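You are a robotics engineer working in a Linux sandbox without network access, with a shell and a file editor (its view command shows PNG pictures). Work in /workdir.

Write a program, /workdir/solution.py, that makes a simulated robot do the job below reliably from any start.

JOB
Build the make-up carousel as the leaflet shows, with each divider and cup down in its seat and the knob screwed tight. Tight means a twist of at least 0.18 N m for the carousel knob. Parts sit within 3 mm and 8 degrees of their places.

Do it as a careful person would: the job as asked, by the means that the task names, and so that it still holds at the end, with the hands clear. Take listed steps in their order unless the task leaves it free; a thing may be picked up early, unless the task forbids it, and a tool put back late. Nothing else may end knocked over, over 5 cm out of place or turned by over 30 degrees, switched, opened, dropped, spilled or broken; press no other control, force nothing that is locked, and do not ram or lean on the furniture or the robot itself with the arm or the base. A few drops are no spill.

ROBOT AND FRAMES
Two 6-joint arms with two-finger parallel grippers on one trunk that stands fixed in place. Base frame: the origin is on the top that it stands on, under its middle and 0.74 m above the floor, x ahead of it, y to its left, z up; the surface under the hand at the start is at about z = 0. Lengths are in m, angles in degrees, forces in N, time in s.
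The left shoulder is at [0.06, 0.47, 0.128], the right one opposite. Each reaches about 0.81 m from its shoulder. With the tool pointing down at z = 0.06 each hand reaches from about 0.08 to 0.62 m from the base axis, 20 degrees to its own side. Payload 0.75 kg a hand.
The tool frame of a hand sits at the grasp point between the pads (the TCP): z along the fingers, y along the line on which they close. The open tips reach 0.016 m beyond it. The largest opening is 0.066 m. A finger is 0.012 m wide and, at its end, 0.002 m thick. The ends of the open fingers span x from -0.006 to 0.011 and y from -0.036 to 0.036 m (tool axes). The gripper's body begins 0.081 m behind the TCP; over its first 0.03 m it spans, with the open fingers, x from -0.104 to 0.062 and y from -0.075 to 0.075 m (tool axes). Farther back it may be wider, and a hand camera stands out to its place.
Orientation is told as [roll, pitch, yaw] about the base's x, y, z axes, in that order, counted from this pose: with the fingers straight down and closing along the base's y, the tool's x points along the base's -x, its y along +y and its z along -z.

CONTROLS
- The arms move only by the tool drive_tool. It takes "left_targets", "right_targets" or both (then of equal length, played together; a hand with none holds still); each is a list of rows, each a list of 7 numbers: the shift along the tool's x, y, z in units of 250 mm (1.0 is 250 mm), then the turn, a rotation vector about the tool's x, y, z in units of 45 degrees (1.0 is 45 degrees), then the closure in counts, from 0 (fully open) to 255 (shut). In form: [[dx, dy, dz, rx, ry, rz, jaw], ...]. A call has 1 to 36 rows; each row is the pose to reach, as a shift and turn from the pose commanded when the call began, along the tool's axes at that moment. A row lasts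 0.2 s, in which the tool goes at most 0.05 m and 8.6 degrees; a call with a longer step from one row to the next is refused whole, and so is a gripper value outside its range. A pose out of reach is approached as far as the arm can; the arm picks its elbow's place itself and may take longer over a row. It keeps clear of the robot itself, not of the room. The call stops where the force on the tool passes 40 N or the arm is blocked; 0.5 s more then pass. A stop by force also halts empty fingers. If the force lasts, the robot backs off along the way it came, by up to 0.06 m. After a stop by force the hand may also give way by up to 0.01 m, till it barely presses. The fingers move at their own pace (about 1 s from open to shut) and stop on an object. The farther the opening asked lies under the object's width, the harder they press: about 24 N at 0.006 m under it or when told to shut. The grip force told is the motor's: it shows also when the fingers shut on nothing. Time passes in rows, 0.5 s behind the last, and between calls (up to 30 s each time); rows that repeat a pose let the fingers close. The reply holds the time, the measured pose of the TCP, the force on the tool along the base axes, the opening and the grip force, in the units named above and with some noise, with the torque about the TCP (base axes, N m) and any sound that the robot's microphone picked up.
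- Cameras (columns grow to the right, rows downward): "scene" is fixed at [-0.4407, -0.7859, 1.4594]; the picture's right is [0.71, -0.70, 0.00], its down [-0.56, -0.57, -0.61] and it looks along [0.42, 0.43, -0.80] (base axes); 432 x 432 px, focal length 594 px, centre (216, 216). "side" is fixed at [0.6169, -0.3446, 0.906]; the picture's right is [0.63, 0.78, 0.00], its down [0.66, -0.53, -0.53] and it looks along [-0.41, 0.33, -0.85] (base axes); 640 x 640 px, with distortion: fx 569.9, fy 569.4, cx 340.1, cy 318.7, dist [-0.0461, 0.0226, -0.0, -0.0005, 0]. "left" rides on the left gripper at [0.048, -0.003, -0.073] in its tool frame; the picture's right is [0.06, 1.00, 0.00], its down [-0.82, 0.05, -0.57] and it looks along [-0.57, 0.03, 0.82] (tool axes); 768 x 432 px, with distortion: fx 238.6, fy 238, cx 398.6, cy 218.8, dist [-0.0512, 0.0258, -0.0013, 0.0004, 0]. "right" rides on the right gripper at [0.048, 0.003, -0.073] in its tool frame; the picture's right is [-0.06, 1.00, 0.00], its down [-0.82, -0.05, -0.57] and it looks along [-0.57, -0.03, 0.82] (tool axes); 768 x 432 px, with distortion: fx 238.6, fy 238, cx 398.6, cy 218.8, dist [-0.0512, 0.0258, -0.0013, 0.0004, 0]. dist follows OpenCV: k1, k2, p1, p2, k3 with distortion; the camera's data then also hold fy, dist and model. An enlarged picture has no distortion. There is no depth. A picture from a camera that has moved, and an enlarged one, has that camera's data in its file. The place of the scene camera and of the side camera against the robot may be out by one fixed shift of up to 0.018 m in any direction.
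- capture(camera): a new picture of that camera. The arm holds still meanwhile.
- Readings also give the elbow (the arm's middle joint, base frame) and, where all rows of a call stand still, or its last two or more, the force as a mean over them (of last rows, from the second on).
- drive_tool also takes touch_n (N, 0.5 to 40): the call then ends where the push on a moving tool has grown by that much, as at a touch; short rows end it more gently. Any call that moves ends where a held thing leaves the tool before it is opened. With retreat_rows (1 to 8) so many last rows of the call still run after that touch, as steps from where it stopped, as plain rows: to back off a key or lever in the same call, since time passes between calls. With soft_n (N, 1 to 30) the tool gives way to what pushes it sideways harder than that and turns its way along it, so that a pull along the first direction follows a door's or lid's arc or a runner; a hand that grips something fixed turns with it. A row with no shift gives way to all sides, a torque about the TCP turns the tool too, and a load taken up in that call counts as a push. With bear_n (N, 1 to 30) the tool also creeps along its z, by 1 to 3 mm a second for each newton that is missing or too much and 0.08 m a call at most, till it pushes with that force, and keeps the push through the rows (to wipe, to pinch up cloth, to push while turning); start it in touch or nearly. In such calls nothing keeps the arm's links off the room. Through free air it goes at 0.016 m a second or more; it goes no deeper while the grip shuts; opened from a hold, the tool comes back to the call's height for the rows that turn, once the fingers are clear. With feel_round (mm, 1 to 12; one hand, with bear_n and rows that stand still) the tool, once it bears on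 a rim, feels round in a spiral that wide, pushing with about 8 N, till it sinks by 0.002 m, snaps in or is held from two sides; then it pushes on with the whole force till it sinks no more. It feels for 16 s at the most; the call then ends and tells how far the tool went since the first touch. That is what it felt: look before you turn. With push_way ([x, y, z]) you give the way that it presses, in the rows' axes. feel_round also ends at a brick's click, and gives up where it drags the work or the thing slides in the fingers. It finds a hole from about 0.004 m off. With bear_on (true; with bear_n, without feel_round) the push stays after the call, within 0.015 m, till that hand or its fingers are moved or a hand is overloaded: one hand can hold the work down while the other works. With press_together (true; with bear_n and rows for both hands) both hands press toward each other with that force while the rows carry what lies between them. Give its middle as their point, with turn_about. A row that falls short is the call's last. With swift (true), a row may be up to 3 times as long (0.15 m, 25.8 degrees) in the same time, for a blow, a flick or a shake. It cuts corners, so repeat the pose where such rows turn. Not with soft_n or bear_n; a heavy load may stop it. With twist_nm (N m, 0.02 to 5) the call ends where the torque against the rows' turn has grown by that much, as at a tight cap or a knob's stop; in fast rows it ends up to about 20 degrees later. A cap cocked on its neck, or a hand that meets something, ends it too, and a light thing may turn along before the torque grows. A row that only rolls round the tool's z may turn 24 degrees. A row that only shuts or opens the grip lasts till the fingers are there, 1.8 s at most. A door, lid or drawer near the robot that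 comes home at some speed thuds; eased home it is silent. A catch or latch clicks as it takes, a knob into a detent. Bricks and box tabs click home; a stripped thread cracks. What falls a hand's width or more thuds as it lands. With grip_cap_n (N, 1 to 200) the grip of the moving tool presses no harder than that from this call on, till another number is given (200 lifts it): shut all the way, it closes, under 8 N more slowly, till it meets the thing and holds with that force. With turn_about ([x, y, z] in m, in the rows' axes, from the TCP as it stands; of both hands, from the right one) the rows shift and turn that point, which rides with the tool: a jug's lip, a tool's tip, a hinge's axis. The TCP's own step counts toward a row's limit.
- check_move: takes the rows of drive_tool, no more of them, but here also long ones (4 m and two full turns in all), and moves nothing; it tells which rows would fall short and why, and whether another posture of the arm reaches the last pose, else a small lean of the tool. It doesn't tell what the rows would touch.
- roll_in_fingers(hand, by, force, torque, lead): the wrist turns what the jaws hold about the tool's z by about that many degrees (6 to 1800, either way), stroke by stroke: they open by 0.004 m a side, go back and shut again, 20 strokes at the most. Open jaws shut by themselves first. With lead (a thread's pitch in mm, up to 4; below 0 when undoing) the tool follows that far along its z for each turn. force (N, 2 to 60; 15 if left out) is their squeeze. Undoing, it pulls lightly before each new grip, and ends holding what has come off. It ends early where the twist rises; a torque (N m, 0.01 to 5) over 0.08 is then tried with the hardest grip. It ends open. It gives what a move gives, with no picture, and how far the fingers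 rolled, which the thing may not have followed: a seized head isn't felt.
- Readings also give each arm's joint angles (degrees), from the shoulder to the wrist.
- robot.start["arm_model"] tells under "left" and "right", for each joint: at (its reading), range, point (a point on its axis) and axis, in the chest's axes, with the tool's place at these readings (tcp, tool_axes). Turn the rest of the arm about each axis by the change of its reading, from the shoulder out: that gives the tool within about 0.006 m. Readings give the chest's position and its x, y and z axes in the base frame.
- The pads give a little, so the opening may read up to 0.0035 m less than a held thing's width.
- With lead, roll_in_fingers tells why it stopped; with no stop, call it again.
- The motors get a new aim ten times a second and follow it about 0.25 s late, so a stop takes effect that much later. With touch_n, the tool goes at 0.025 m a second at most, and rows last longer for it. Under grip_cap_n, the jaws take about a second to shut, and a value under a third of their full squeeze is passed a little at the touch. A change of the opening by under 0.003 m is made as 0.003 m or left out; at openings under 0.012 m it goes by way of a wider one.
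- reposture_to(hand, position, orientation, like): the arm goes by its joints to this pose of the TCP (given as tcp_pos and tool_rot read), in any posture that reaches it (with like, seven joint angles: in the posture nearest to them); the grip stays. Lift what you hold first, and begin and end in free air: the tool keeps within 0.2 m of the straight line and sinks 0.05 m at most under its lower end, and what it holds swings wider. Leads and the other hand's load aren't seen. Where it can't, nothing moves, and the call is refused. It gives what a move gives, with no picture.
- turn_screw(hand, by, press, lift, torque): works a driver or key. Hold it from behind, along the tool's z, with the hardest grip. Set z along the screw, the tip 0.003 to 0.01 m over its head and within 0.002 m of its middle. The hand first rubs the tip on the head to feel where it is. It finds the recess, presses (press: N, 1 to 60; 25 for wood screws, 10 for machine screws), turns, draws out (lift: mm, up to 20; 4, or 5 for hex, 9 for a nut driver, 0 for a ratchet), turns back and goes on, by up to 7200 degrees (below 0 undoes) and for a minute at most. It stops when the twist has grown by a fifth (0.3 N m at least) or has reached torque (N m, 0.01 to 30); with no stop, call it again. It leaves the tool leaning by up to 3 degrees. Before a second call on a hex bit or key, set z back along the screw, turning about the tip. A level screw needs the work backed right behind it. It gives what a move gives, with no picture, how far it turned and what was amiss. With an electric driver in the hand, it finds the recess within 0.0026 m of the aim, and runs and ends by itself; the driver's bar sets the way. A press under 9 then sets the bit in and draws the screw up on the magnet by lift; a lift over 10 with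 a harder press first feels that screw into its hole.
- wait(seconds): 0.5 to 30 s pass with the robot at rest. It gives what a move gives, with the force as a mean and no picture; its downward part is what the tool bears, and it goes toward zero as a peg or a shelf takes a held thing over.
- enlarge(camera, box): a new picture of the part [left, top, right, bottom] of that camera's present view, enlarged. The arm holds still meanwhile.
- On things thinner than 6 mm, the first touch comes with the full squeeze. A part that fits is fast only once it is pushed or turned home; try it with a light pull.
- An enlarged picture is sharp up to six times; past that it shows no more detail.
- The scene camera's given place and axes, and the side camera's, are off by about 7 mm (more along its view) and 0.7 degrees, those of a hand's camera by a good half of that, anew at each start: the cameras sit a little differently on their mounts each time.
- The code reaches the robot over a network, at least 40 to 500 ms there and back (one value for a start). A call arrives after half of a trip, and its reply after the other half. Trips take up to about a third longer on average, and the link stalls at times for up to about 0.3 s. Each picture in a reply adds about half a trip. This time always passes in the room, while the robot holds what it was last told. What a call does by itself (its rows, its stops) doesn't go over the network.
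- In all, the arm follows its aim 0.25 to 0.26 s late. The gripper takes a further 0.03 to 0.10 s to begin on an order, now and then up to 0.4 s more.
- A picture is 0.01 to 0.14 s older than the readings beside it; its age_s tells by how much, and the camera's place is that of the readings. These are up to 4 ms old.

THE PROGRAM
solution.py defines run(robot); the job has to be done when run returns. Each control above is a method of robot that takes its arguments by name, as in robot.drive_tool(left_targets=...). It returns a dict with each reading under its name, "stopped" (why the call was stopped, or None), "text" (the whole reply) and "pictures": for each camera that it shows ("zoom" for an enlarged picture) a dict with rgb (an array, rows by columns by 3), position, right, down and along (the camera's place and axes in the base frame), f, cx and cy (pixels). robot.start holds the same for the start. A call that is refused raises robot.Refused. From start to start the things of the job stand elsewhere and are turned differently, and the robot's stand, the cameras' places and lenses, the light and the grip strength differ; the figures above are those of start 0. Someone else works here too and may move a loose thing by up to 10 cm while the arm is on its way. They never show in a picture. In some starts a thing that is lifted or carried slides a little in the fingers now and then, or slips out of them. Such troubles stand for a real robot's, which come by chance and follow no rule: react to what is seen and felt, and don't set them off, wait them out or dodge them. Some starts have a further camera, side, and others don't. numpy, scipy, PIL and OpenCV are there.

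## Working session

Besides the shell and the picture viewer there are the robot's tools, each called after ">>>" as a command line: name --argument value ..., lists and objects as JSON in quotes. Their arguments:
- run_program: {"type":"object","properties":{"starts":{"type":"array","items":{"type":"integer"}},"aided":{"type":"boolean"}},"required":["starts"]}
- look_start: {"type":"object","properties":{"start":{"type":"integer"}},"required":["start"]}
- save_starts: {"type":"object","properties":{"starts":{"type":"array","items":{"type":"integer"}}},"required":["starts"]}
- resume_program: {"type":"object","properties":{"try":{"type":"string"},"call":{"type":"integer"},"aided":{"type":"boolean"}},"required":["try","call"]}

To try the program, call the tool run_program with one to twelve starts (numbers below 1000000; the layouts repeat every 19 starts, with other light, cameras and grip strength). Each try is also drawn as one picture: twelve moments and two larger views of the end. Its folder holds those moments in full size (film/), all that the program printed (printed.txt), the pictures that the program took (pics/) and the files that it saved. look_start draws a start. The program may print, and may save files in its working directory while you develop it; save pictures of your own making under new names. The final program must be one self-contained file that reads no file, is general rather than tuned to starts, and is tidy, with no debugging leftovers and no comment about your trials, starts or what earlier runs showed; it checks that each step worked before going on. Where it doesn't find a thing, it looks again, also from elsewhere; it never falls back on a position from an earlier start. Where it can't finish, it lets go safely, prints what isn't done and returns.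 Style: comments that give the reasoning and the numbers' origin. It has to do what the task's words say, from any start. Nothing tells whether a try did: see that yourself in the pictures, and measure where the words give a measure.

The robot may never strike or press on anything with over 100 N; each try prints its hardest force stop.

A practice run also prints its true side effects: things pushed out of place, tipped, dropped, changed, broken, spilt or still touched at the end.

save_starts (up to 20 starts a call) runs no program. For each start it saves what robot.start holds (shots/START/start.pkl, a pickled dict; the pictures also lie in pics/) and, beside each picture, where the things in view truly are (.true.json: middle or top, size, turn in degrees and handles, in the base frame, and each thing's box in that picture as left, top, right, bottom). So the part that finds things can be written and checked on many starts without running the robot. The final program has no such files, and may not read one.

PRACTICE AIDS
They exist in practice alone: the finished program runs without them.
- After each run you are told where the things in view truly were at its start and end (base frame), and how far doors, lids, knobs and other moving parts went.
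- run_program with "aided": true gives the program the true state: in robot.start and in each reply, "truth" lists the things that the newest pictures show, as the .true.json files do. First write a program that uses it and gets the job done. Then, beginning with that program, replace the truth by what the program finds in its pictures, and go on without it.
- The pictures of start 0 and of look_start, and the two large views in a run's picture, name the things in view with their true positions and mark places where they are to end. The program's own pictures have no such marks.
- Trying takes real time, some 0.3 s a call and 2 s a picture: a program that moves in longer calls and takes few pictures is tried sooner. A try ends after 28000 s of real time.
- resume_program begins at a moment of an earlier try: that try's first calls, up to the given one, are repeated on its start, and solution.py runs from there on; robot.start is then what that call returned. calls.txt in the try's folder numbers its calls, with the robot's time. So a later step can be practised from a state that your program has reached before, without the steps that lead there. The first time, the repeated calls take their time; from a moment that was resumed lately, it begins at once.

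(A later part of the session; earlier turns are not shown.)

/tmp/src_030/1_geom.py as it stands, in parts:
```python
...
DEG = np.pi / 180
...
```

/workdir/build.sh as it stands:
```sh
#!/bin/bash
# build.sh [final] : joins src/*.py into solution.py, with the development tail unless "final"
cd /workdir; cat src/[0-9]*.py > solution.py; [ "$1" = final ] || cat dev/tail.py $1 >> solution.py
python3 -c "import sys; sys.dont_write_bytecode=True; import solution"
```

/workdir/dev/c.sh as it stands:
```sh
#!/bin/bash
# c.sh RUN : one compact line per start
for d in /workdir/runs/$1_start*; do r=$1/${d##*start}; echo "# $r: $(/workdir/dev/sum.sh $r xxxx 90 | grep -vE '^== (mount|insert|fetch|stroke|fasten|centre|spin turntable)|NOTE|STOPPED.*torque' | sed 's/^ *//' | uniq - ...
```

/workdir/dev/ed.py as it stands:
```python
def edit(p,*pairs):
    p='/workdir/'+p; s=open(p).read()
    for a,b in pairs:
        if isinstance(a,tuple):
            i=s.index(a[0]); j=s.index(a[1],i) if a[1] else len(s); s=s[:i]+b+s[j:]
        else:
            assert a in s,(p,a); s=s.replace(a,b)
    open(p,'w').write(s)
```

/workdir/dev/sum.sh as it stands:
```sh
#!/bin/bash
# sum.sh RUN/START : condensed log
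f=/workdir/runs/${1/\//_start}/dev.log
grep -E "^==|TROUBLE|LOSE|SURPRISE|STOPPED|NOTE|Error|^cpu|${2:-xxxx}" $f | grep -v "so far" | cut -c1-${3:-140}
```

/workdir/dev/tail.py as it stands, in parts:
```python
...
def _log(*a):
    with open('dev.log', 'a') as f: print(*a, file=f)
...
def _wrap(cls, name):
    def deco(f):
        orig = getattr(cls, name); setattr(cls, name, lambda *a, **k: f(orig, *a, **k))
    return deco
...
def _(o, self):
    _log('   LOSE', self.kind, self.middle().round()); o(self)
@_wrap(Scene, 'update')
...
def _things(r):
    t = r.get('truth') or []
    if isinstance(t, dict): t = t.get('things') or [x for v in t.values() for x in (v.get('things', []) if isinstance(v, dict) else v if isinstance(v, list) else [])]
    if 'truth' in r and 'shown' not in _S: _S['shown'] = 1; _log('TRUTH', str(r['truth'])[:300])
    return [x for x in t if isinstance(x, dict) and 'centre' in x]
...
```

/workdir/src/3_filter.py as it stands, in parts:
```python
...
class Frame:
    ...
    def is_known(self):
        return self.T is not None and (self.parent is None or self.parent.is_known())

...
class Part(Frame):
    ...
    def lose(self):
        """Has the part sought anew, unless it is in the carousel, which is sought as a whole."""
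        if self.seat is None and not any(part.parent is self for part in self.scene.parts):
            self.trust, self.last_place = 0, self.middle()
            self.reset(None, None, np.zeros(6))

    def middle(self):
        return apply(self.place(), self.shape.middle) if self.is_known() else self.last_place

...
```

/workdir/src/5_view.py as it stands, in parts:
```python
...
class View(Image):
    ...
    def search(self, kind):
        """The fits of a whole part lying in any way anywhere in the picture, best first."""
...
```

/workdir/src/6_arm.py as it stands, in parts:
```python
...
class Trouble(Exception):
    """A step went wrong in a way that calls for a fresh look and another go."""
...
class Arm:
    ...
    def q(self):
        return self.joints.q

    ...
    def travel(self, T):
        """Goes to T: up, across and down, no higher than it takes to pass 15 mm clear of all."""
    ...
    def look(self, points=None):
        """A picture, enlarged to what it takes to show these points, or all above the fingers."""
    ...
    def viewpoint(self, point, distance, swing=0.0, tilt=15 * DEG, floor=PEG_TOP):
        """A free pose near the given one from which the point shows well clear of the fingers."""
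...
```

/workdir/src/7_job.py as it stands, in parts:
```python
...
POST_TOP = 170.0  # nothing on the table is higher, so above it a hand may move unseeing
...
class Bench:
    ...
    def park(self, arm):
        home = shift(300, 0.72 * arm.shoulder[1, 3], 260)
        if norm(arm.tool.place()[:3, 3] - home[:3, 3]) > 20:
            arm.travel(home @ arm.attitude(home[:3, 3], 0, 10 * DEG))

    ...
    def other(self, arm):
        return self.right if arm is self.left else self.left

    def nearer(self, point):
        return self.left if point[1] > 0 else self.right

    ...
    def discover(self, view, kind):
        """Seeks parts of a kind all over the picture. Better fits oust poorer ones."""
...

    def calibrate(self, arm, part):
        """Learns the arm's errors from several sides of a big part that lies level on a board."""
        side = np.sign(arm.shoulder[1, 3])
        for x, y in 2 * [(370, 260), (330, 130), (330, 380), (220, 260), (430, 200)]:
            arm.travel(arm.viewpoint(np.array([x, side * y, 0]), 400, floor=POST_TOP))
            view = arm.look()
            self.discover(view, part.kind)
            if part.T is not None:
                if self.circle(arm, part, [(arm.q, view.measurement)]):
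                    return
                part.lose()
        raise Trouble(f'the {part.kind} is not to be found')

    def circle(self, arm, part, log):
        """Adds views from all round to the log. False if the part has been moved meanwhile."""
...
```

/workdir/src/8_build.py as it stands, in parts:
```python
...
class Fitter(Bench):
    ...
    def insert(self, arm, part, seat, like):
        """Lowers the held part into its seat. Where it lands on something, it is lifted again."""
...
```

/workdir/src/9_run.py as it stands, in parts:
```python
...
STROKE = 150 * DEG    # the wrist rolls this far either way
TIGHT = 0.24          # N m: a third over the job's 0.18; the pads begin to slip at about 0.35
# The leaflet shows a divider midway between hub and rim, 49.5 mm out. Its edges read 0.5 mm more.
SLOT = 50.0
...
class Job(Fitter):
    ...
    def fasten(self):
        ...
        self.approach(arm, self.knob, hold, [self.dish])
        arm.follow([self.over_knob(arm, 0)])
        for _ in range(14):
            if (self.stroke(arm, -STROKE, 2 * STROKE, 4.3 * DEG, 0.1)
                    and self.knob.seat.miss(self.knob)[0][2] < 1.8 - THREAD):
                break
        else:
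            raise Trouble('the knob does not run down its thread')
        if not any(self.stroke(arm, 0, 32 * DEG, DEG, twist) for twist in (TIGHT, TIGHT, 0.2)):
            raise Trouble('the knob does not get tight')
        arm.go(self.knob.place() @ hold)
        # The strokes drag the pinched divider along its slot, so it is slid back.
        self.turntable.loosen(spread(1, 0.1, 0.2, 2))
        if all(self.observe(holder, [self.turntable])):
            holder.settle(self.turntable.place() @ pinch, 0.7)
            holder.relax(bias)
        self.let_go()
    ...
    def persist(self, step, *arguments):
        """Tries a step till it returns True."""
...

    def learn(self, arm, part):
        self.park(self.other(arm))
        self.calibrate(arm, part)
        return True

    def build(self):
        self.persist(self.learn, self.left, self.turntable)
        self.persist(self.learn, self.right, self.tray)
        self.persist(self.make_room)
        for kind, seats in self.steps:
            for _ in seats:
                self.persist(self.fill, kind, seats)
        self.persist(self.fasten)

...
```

View /workdir/pics/o.png

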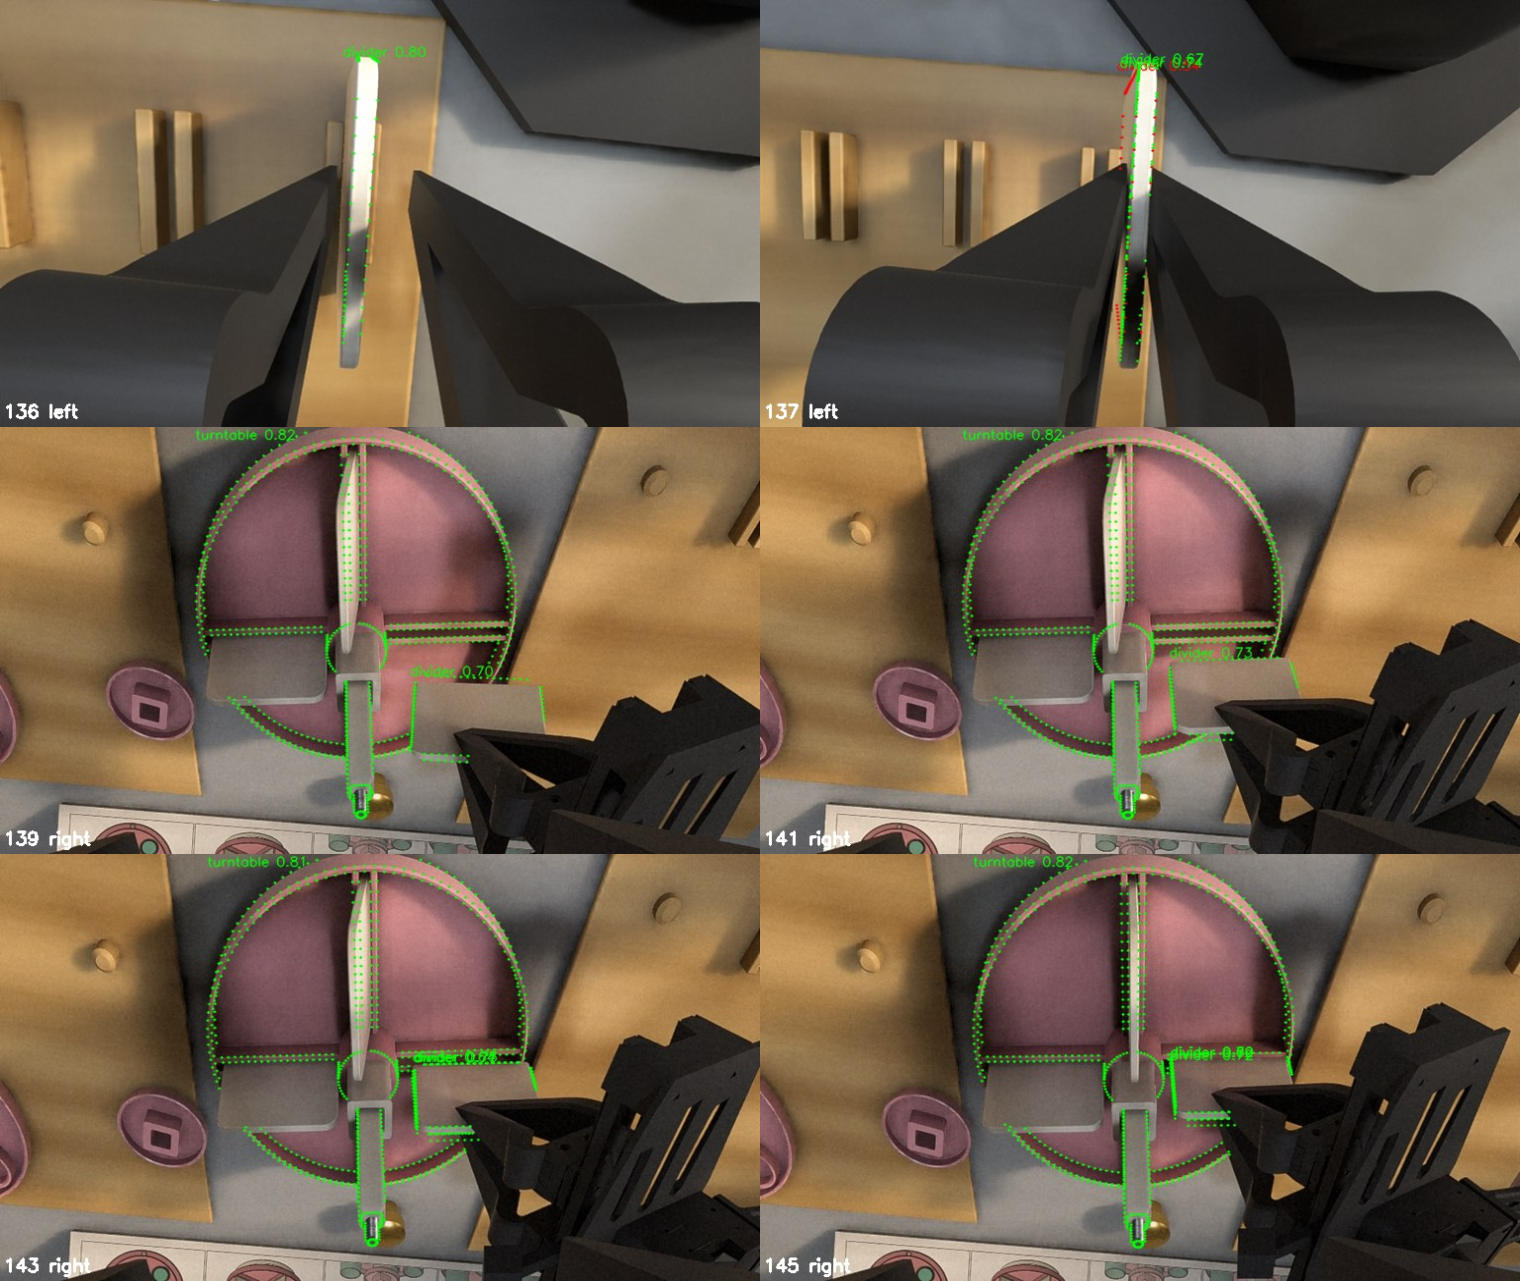

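```bash
cd /workdir && cat > /tmp/e4.py <<'EOF'
import sys
sys.path.insert(0,'dev')
from ed import edit
edit('src/9_run.py',
("""TIGHT = 0.24          # N m: a third over the job's 0.18; the pads begin to slip at about 0.35
""",
"""# N m. Undoing takes about a fifth less than tightening, and that too is to be well over the job's
# 0.18. The pads begin to slip at about 0.35; should they slip sooner, the lower twists tell.
TWISTS = (0.28, 0.28, 0.24, 0.2)
"""),
("for twist in (TIGHT, TIGHT, 0.2)):", "for twist in TWISTS):"))
EOF
python3 /tmp/e4.py; cat > dev/undo.py <<'EOF'

@_wrap(Job, 'stroke')
def _(o, self, arm, start, angle, step, twist):
    def yaws():
        t = {x['name']: x for x in _things(self.robot.enlarge(camera=arm.side, box=[96, 0, 700, 340]))}
        k, d = t.get('carousel knob'), t.get('ring dish')
        return (k['yaw'] - d['yaw']) % 360 if k and d else None
    r = o(self, arm, start, angle, step, twist)
    _log('== UNDO forward', twist, r, round(arm.q[5] / DEG), yaws())
    if r and twist > 0.15:
        for tw in 0.2, 0.22, 0.24, 0.26, 0.28, 0.3:
            s = o(self, arm, 0, -32 * DEG, -DEG, tw)
            _log('== UNDO back', tw, s, round(arm.q[5] / DEG), yaws())
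            if not s: break
        for tw in 0.28, 0.28, 0.32, 0.36, 0.4, 0.5, 0.8, 0.8:
            s = o(self, arm, 0, 32 * DEG, DEG, tw)
            _log('== UNDO over', tw, s, round(arm.q[5] / DEG), yaws())
    return r
EOF
./build.sh dev/undo.py; awk 'length>100' src/*.py
```

```text
(no output)
```

>>> run_program --starts '[1007,1008,1009,1010]' --aided true

```text
start 1007: the program ran to its end; ended at 2366 s after 1522 calls; force stops 0; side effects: none; picture: runs/046_start1007/film.png
truly, at the start (base frame, m): carousel foot middle [0.33, 0.024, 0.026], turned -95.0 degrees; glide ring middle [0.259, 0.141, 0.011], turned -18.0 degrees; turntable tray middle [0.391, 0.271, 0.079], turned -87.0 degrees; carousel divider middle [0.231, 0.374, 0.035], turned 3.0 degrees; carousel divider middle [0.233, 0.324, 0.035], turned 3.0 degrees; carousel divider middle [0.235, 0.274, 0.035], turned 3.0 degrees; carousel divider middle [0.237, 0.224, 0.035], turned 3.0 degrees; carousel sleeve middle [0.275, -0.087, 0.023], turned -70.0 degrees; cup tray middle [0.408, -0.257, 0.016], turned -90.0 degrees; brush cup middle [0.181, -0.156, 0.027], turned 139.0 degrees; brush cup middle [0.258, -0.153, 0.029], turned -70.0 degrees; brush cup middle [0.221, -0.249, 0.029], turned 170.0 degrees; brush cup middle [0.225, -0.376, 0.023], turned 96.0 degrees; carousel sleeve middle [0.422, -0.15, 0.023], turned 131.0 degrees; ring dish middle [0.471, -0.063, 0.013], turned -179.0 degrees; carousel knob middle [0.482, 0.049, 0.016], turned 162.0 degrees
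truly, at the end (base frame, m): carousel foot middle [0.331, 0.026, 0.026], turned -95.0 degrees; glide ring middle [0.33, 0.026, 0.021], turned -45.0 degrees; turntable tray middle [0.33, 0.026, 0.098], turned -100.0 degrees; carousel divider middle [0.282, 0.035, 0.057], turned -10.0 degrees; carousel divider middle [0.38, 0.017, 0.057], turned 170.0 degrees; carousel divider middle [0.337, 0.076, 0.057], turned -100.0 degrees; carousel divider middle [0.322, -0.022, 0.057], turned 80.0 degrees; carousel sleeve middle [0.331, 0.026, 0.072], turned -10.0 degrees; cup tray middle [0.33, 0.026, 0.099], turned -100.0 degrees; brush cup middle [0.372, 0.055, 0.115], turned 11.0 degrees; brush cup middle [0.29, -0.002, 0.115], turned -65.0 degrees; brush cup middle [0.359, -0.015, 0.115], turned -173.0 degrees; brush cup middle [0.303, 0.067, 0.115], turned 100.0 degrees; carousel sleeve middle [0.331, 0.026, 0.126], turned 169.0 degrees; ring dish middle [0.331, 0.026, 0.151], turned 168.0 degrees; carousel knob middle [0.33, 0.026, 0.174], turned 129.0 degrees

start 1008: the program ran to its end; ended at 2601 s after 1560 calls; force stops 0; side effects: none; picture: runs/046_start1008/film.png
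truly, at the start (base frame, m): carousel foot middle [0.255, 0.072, 0.026], turned -95.0 degrees; glide ring middle [0.262, 0.192, 0.011], turned -170.0 degrees; turntable tray middle [0.395, 0.351, 0.079], turned -81.0 degrees; carousel divider middle [0.228, 0.421, 0.035], turned 3.0 degrees; carousel divider middle [0.23, 0.371, 0.035], turned 3.0 degrees; carousel divider middle [0.232, 0.321, 0.035], turned 3.0 degrees; carousel divider middle [0.235, 0.271, 0.035], turned 3.0 degrees; carousel sleeve middle [0.321, -0.039, 0.023], turned -14.0 degrees; cup tray middle [0.408, -0.207, 0.016], turned -90.0 degrees; brush cup middle [0.252, -0.053, 0.029], turned 28.0 degrees; brush cup middle [0.23, -0.121, 0.029], turned -90.0 degrees; brush cup middle [0.276, -0.184, 0.029], turned 177.0 degrees; brush cup middle [0.2, -0.289, 0.029], turned -4.0 degrees; carousel sleeve middle [0.224, -0.178, 0.023], turned -111.0 degrees; ring dish middle [0.388, -0.002, 0.012], turned 102.0 degrees; carousel knob middle [0.427, -0.094, 0.022], turned 33.0 degrees
truly, at the end (base frame, m): carousel foot middle [0.256, 0.073, 0.026], turned -95.0 degrees; glide ring middle [0.256, 0.073, 0.021], turned -149.0 degrees; turntable tray middle [0.256, 0.073, 0.098], turned -75.0 degrees; carousel divider middle [0.241, 0.12, 0.057], turned 105.0 degrees; carousel divider middle [0.208, 0.06, 0.057], turned 15.0 degrees; carousel divider middle [0.272, 0.025, 0.057], turned 105.0 degrees; carousel divider middle [0.305, 0.086, 0.057], turned -165.0 degrees; carousel sleeve middle [0.256, 0.073, 0.126], turned 14.0 degrees; cup tray middle [0.256, 0.073, 0.099], turned -76.0 degrees; brush cup middle [0.231, 0.031, 0.115], turned 54.0 degrees; brush cup middle [0.214, 0.099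, 0.115], turned -60.0 degrees; brush cup middle [0.299, 0.048, 0.115], turned -124.0 degrees; brush cup middle [0.282, 0.115, 0.115], turned 25.0 degrees; carousel sleeve middle [0.256, 0.073, 0.072], turned 14.0 degrees; ring dish middle [0.256, 0.073, 0.151], turned 16.0 degrees; carousel knob middle [0.256, 0.073, 0.174], turned -40.0 degrees

start 1009: the program ran to its end; ended at 2444 s after 1521 calls; force stops 0; side effects: none; picture: runs/046_start1009/film.png
truly, at the start (base frame, m): carousel foot middle [0.252, 0.037, 0.026], turned -83.0 degrees; glide ring middle [0.192, 0.165, 0.011], turned -90.0 degrees; turntable tray middle [0.347, 0.265, 0.079], turned -90.0 degrees; carousel divider middle [0.192, 0.375, 0.035], turned 0.0 degrees; carousel divider middle [0.192, 0.325, 0.035], turned 0.0 degrees; carousel divider middle [0.192, 0.275, 0.035], turned 0.0 degrees; carousel divider middle [0.192, 0.225, 0.035], turned 0.0 degrees; carousel sleeve middle [0.194, -0.071, 0.023], turned 76.0 degrees; cup tray middle [0.358, -0.257, 0.016], turned -90.0 degrees; brush cup middle [0.206, -0.117, 0.029], turned -173.0 degrees; brush cup middle [0.218, -0.177, 0.029], turned 12.0 degrees; brush cup middle [0.18, -0.239, 0.029], turned -90.0 degrees; brush cup middle [0.085, -0.304, 0.023], turned -105.0 degrees; carousel sleeve middle [0.236, -0.264, 0.023], turned -77.0 degrees; ring dish middle [0.408, -0.023, 0.008], turned -5.0 degrees; carousel knob middle [0.406, -0.148, 0.022], turned -32.0 degrees
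truly, at the end (base frame, m): carousel foot middle [0.256, 0.041, 0.026], turned -84.0 degrees; glide ring middle [0.256, 0.041, 0.021], turned -40.0 degrees; turntable tray middle [0.256, 0.041, 0.098], turned -77.0 degrees; carousel divider middle [0.246, 0.091, 0.057], turned 103.0 degrees; carousel divider middle [0.304, 0.053, 0.057], turned 14.0 degrees; carousel divider middle [0.268, -0.006, 0.057], turned 103.0 degrees; carousel divider middle [0.207, 0.029, 0.057], turned 14.0 degrees; carousel sleeve middle [0.256, 0.041, 0.126], turned 102.0 degrees; cup tray middle [0.256, 0.041, 0.099], turned -78.0 degrees; brush cup middle [0.298, 0.014, 0.115], turned -131.0 degrees; brush cup middle [0.229, -0.001, 0.115], turned 39.0 degrees; brush cup middle [0.283, 0.083, 0.115], turned -82.0 degrees; brush cup middle [0.214, 0.068, 0.115], turned 74.0 degrees; carousel sleeve middle [0.256, 0.042, 0.072], turned 102.0 degrees; ring dish middle [0.256, 0.041, 0.151], turned 12.0 degrees; carousel knob middle [0.256, 0.041, 0.174], turned -156.0 degrees

start 1010: the program ran to its end; ended at 2405 s after 1490 calls; force stops 0; side effects: none; picture: runs/046_start1010/film.png
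truly, at the start (base frame, m): carousel foot middle [0.257, 0.038, 0.026], turned -93.0 degrees; glide ring middle [0.218, 0.16, 0.011], turned -63.0 degrees; turntable tray middle [0.358, 0.288, 0.079], turned 3.0 degrees; carousel divider middle [0.192, 0.375, 0.035], turned 0.0 degrees; carousel divider middle [0.192, 0.325, 0.035], turned 0.0 degrees; carousel divider middle [0.192, 0.275, 0.035], turned 0.0 degrees; carousel divider middle [0.192, 0.225, 0.035], turned 0.0 degrees; carousel sleeve middle [0.228, -0.314, 0.023], turned 120.0 degrees; cup tray middle [0.349, -0.249, 0.016], turned -88.0 degrees; brush cup middle [0.136, -0.1, 0.029], turned 0.0 degrees; brush cup middle [0.185, -0.169, 0.029], turned 40.0 degrees; brush cup middle [0.245, -0.243, 0.029], turned -1.0 degrees; brush cup middle [0.151, -0.356, 0.026], turned -60.0 degrees; carousel sleeve middle [0.24, -0.171, 0.023], turned -88.0 degrees; ring dish middle [0.347, -0.099, 0.014], turned 30.0 degrees; carousel knob middle [0.374, 0.036, 0.016], turned -128.0 degrees
truly, at the end (base frame, m): carousel foot middle [0.258, 0.039, 0.026], turned -93.0 degrees; glide ring middle [0.258, 0.038, 0.021], turned -77.0 degrees; turntable tray middle [0.258, 0.039, 0.098], turned -2.0 degrees; carousel divider middle [0.26, 0.089, 0.057], turned 88.0 degrees; carousel divider middle [0.307, 0.037, 0.057], turned -2.0 degrees; carousel divider middle [0.207, 0.041, 0.057], turned -2.0 degrees; carousel divider middle [0.255, -0.01, 0.057], turned 88.0 degrees; carousel sleeve middle [0.258, 0.039, 0.126], turned 176.0 degrees; cup tray middle [0.258, 0.039, 0.099], turned 87.0 degrees; brush cup middle [0.295, 0.071, 0.115], turned -19.0 degrees; brush cup middle [0.221, 0.005, 0.115],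 turned 36.0 degrees; brush cup middle [0.292, 0.001, 0.115], turned 40.0 degrees; brush cup middle [0.225, 0.076, 0.115], turned 168.0 degrees; carousel sleeve middle [0.258, 0.039, 0.072], turned -3.0 degrees; ring dish middle [0.258, 0.039, 0.151], turned 86.0 degrees; carousel knob middle [0.258, 0.039, 0.174], turned 132.0 degrees
```

```bash
cd /workdir; for s in 1007 1008 1009 1010; do echo "# $s: $(grep -E '== UNDO' runs/046_start$s/dev.log | grep -v 'forward 0.1 False' | sed 's/== UNDO //' | tr '\n' ';')"; done; grep -h heard runs/046_start*/dev.log; dev/c.sh 046 | sed 's/[0-9]* *== UNDO[^;]*;//g'
```

```text
# 1007: forward 0.1 True -61 359.0;forward 0.28 True 16 344.0;back 0.2 True -5 346.0;back 0.22 True -1 347.0;back 0.24 False -31 16.0;over 0.28 False 31 352.0;over 0.28 True 18 340.0;over 0.32 True 1 340.0;over 0.36 True 25 335.0;over 0.4 True 2 334.0;over 0.5 False 31 331.0;over 0.8 False 31 323.0;over 0.8 False 31 321.0;
# 1008: forward 0.1 True -49 352.0;forward 0.28 True 20 333.0;back 0.2 True -2 334.0;back 0.22 True -1 334.0;back 0.24 True 0 335.0;back 0.26 False -31 5.0;over 0.28 False 31 338.0;over 0.28 True 7 332.0;over 0.32 True 3 330.0;over 0.36 True 4 326.0;over 0.4 True 1 325.0;over 0.5 True 9 318.0;over 0.8 False 31 306.0;over 0.8 False 31 304.0;
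# 1009: forward 0.1 True -62 239.0;forward 0.28 True 22 219.0;back 0.2 True -2 219.0;back 0.22 True 0 220.0;back 0.24 True -1 220.0;back 0.26 False -31 251.0;over 0.28 False 31 224.0;over 0.28 True 7 217.0;over 0.32 True 1 217.0;over 0.36 True 5 212.0;over 0.4 True 2 211.0;over 0.5 True 9 205.0;over 0.8 False 31 195.0;over 0.8 False 31 193.0;
# 1010: forward 0.1 True -61 84.0;forward 0.28 True 22 64.0;back 0.2 True -2 64.0;back 0.22 True -1 65.0;back 0.24 True -2 67.0;back 0.26 False -31 96.0;over 0.28 False 31 70.0;over 0.28 True 2 69.0;over 0.32 True 7 63.0;over 0.36 True 8 60.0;over 0.4 True 11 59.0;over 0.5 True 22 51.0;over 0.8 False 31 49.0;over 0.8 False 31 47.0;
# 046/1007: SURPRISE sleeve;SURPRISE divider;== set down call 1101;== built call 1519;cpu 253;
# 046/1008: 4 SURPRISE divider;SURPRISE cup tray;SURPRISE turntable;== spin dish 30 call 1169;== built call 1557;cpu 271;
# 046/1009: SURPRISE divider;3 SURPRISE turntable;== spin dish 28 call 1164;== built call 1518;cpu 252;
# 046/1010:== built call 1487;cpu 266;
```

```bash
cd /workdir && cat > /tmp/e5.py <<'EOF'
import sys
sys.path.insert(0,'dev')
from ed import edit
edit('src/7_job.py',
('''    def calibrate(self, arm, part):
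        """Learns the arm's errors from several sides of a big part that lies level on a board."""
        side = np.sign(arm.shoulder[1, 3])
        for x, y in 2 * [(370, 260), (330, 130), (330, 380), (220, 260), (430, 200)]:
            arm.travel(arm.viewpoint(np.array([x, side * y, 0]), 400, floor=POST_TOP))
            view = arm.look()
            self.discover(view, part.kind)
            if part.T is not None:
                if self.circle(arm, part, [(arm.q, view.measurement)]):
                    return
                part.lose()
        raise Trouble(f'the {part.kind} is not to be found')
''',
'''    def calibrate(self, arm):
        """Learns the arm's errors from a big tray that lies level on the board at its side."""
        side = np.sign(arm.shoulder[1, 3])
        trays = [tray for tray in (self.turntable, self.tray)
                 if not tray.is_known() or self.nearer(tray.middle()) is arm]
        self.park(self.other(arm))
        # The middle of that half of the work area first, then its borders.
        for x, y in 2 * [(370, 260), (330, 130), (330, 380), (220, 260), (430, 200)]:
            for tray in trays:
                tray.lose()
            arm.travel(arm.viewpoint(np.array([x, side * y, 0]), 400, floor=POST_TOP))
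            view = arm.look()
            tray = max(trays, key=lambda tray: [score for score, _ in view.search(tray.kind)])
            self.discover(view, tray.kind)
            if tray.is_known() and self.circle(arm, tray, [(arm.q, view.measurement)]):
                return True
        raise Trouble(f'the {arm.side} hand finds no tray')
'''))
edit('src/9_run.py',
('''    def learn(self, arm, part):
        self.park(self.other(arm))
        self.calibrate(arm, part)
        return True

    def build(self):
        self.persist(self.learn, self.left, self.turntable)
        self.persist(self.learn, self.right, self.tray)
''',
'''    def build(self):
        for arm in self.scene.arms:
            self.persist(self.calibrate, arm)
'''),
("The pads begin to slip at about 0.35; should they slip sooner, the lower twists tell.",
 "The pads slip from about 0.35 on; should they do so sooner, a lower twist still tells."))
edit('dev/tail.py',
("    _log('   LOSE', self.kind, self.middle().round()); o(self)",
 "    if self.is_known(): _log('   LOSE', self.kind, self.middle().round())\n    o(self)"))
EOF
python3 /tmp/e5.py; ./build.sh; awk 'length>100' src/*.py; grep -n -A3 'Undoing takes' src/9_run.py
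```

```text
10:# N m. Undoing takes about a fifth less than tightening, and that too is to be well over the job's
11-# 0.18. The pads slip from about 0.35 on; should they do so sooner, a lower twist still tells.
12-TWISTS = (0.28, 0.28, 0.24, 0.2)
13-# The leaflet shows a divider midway between hub and rim, 49.5 mm out. Its edges read 0.5 mm more.
```

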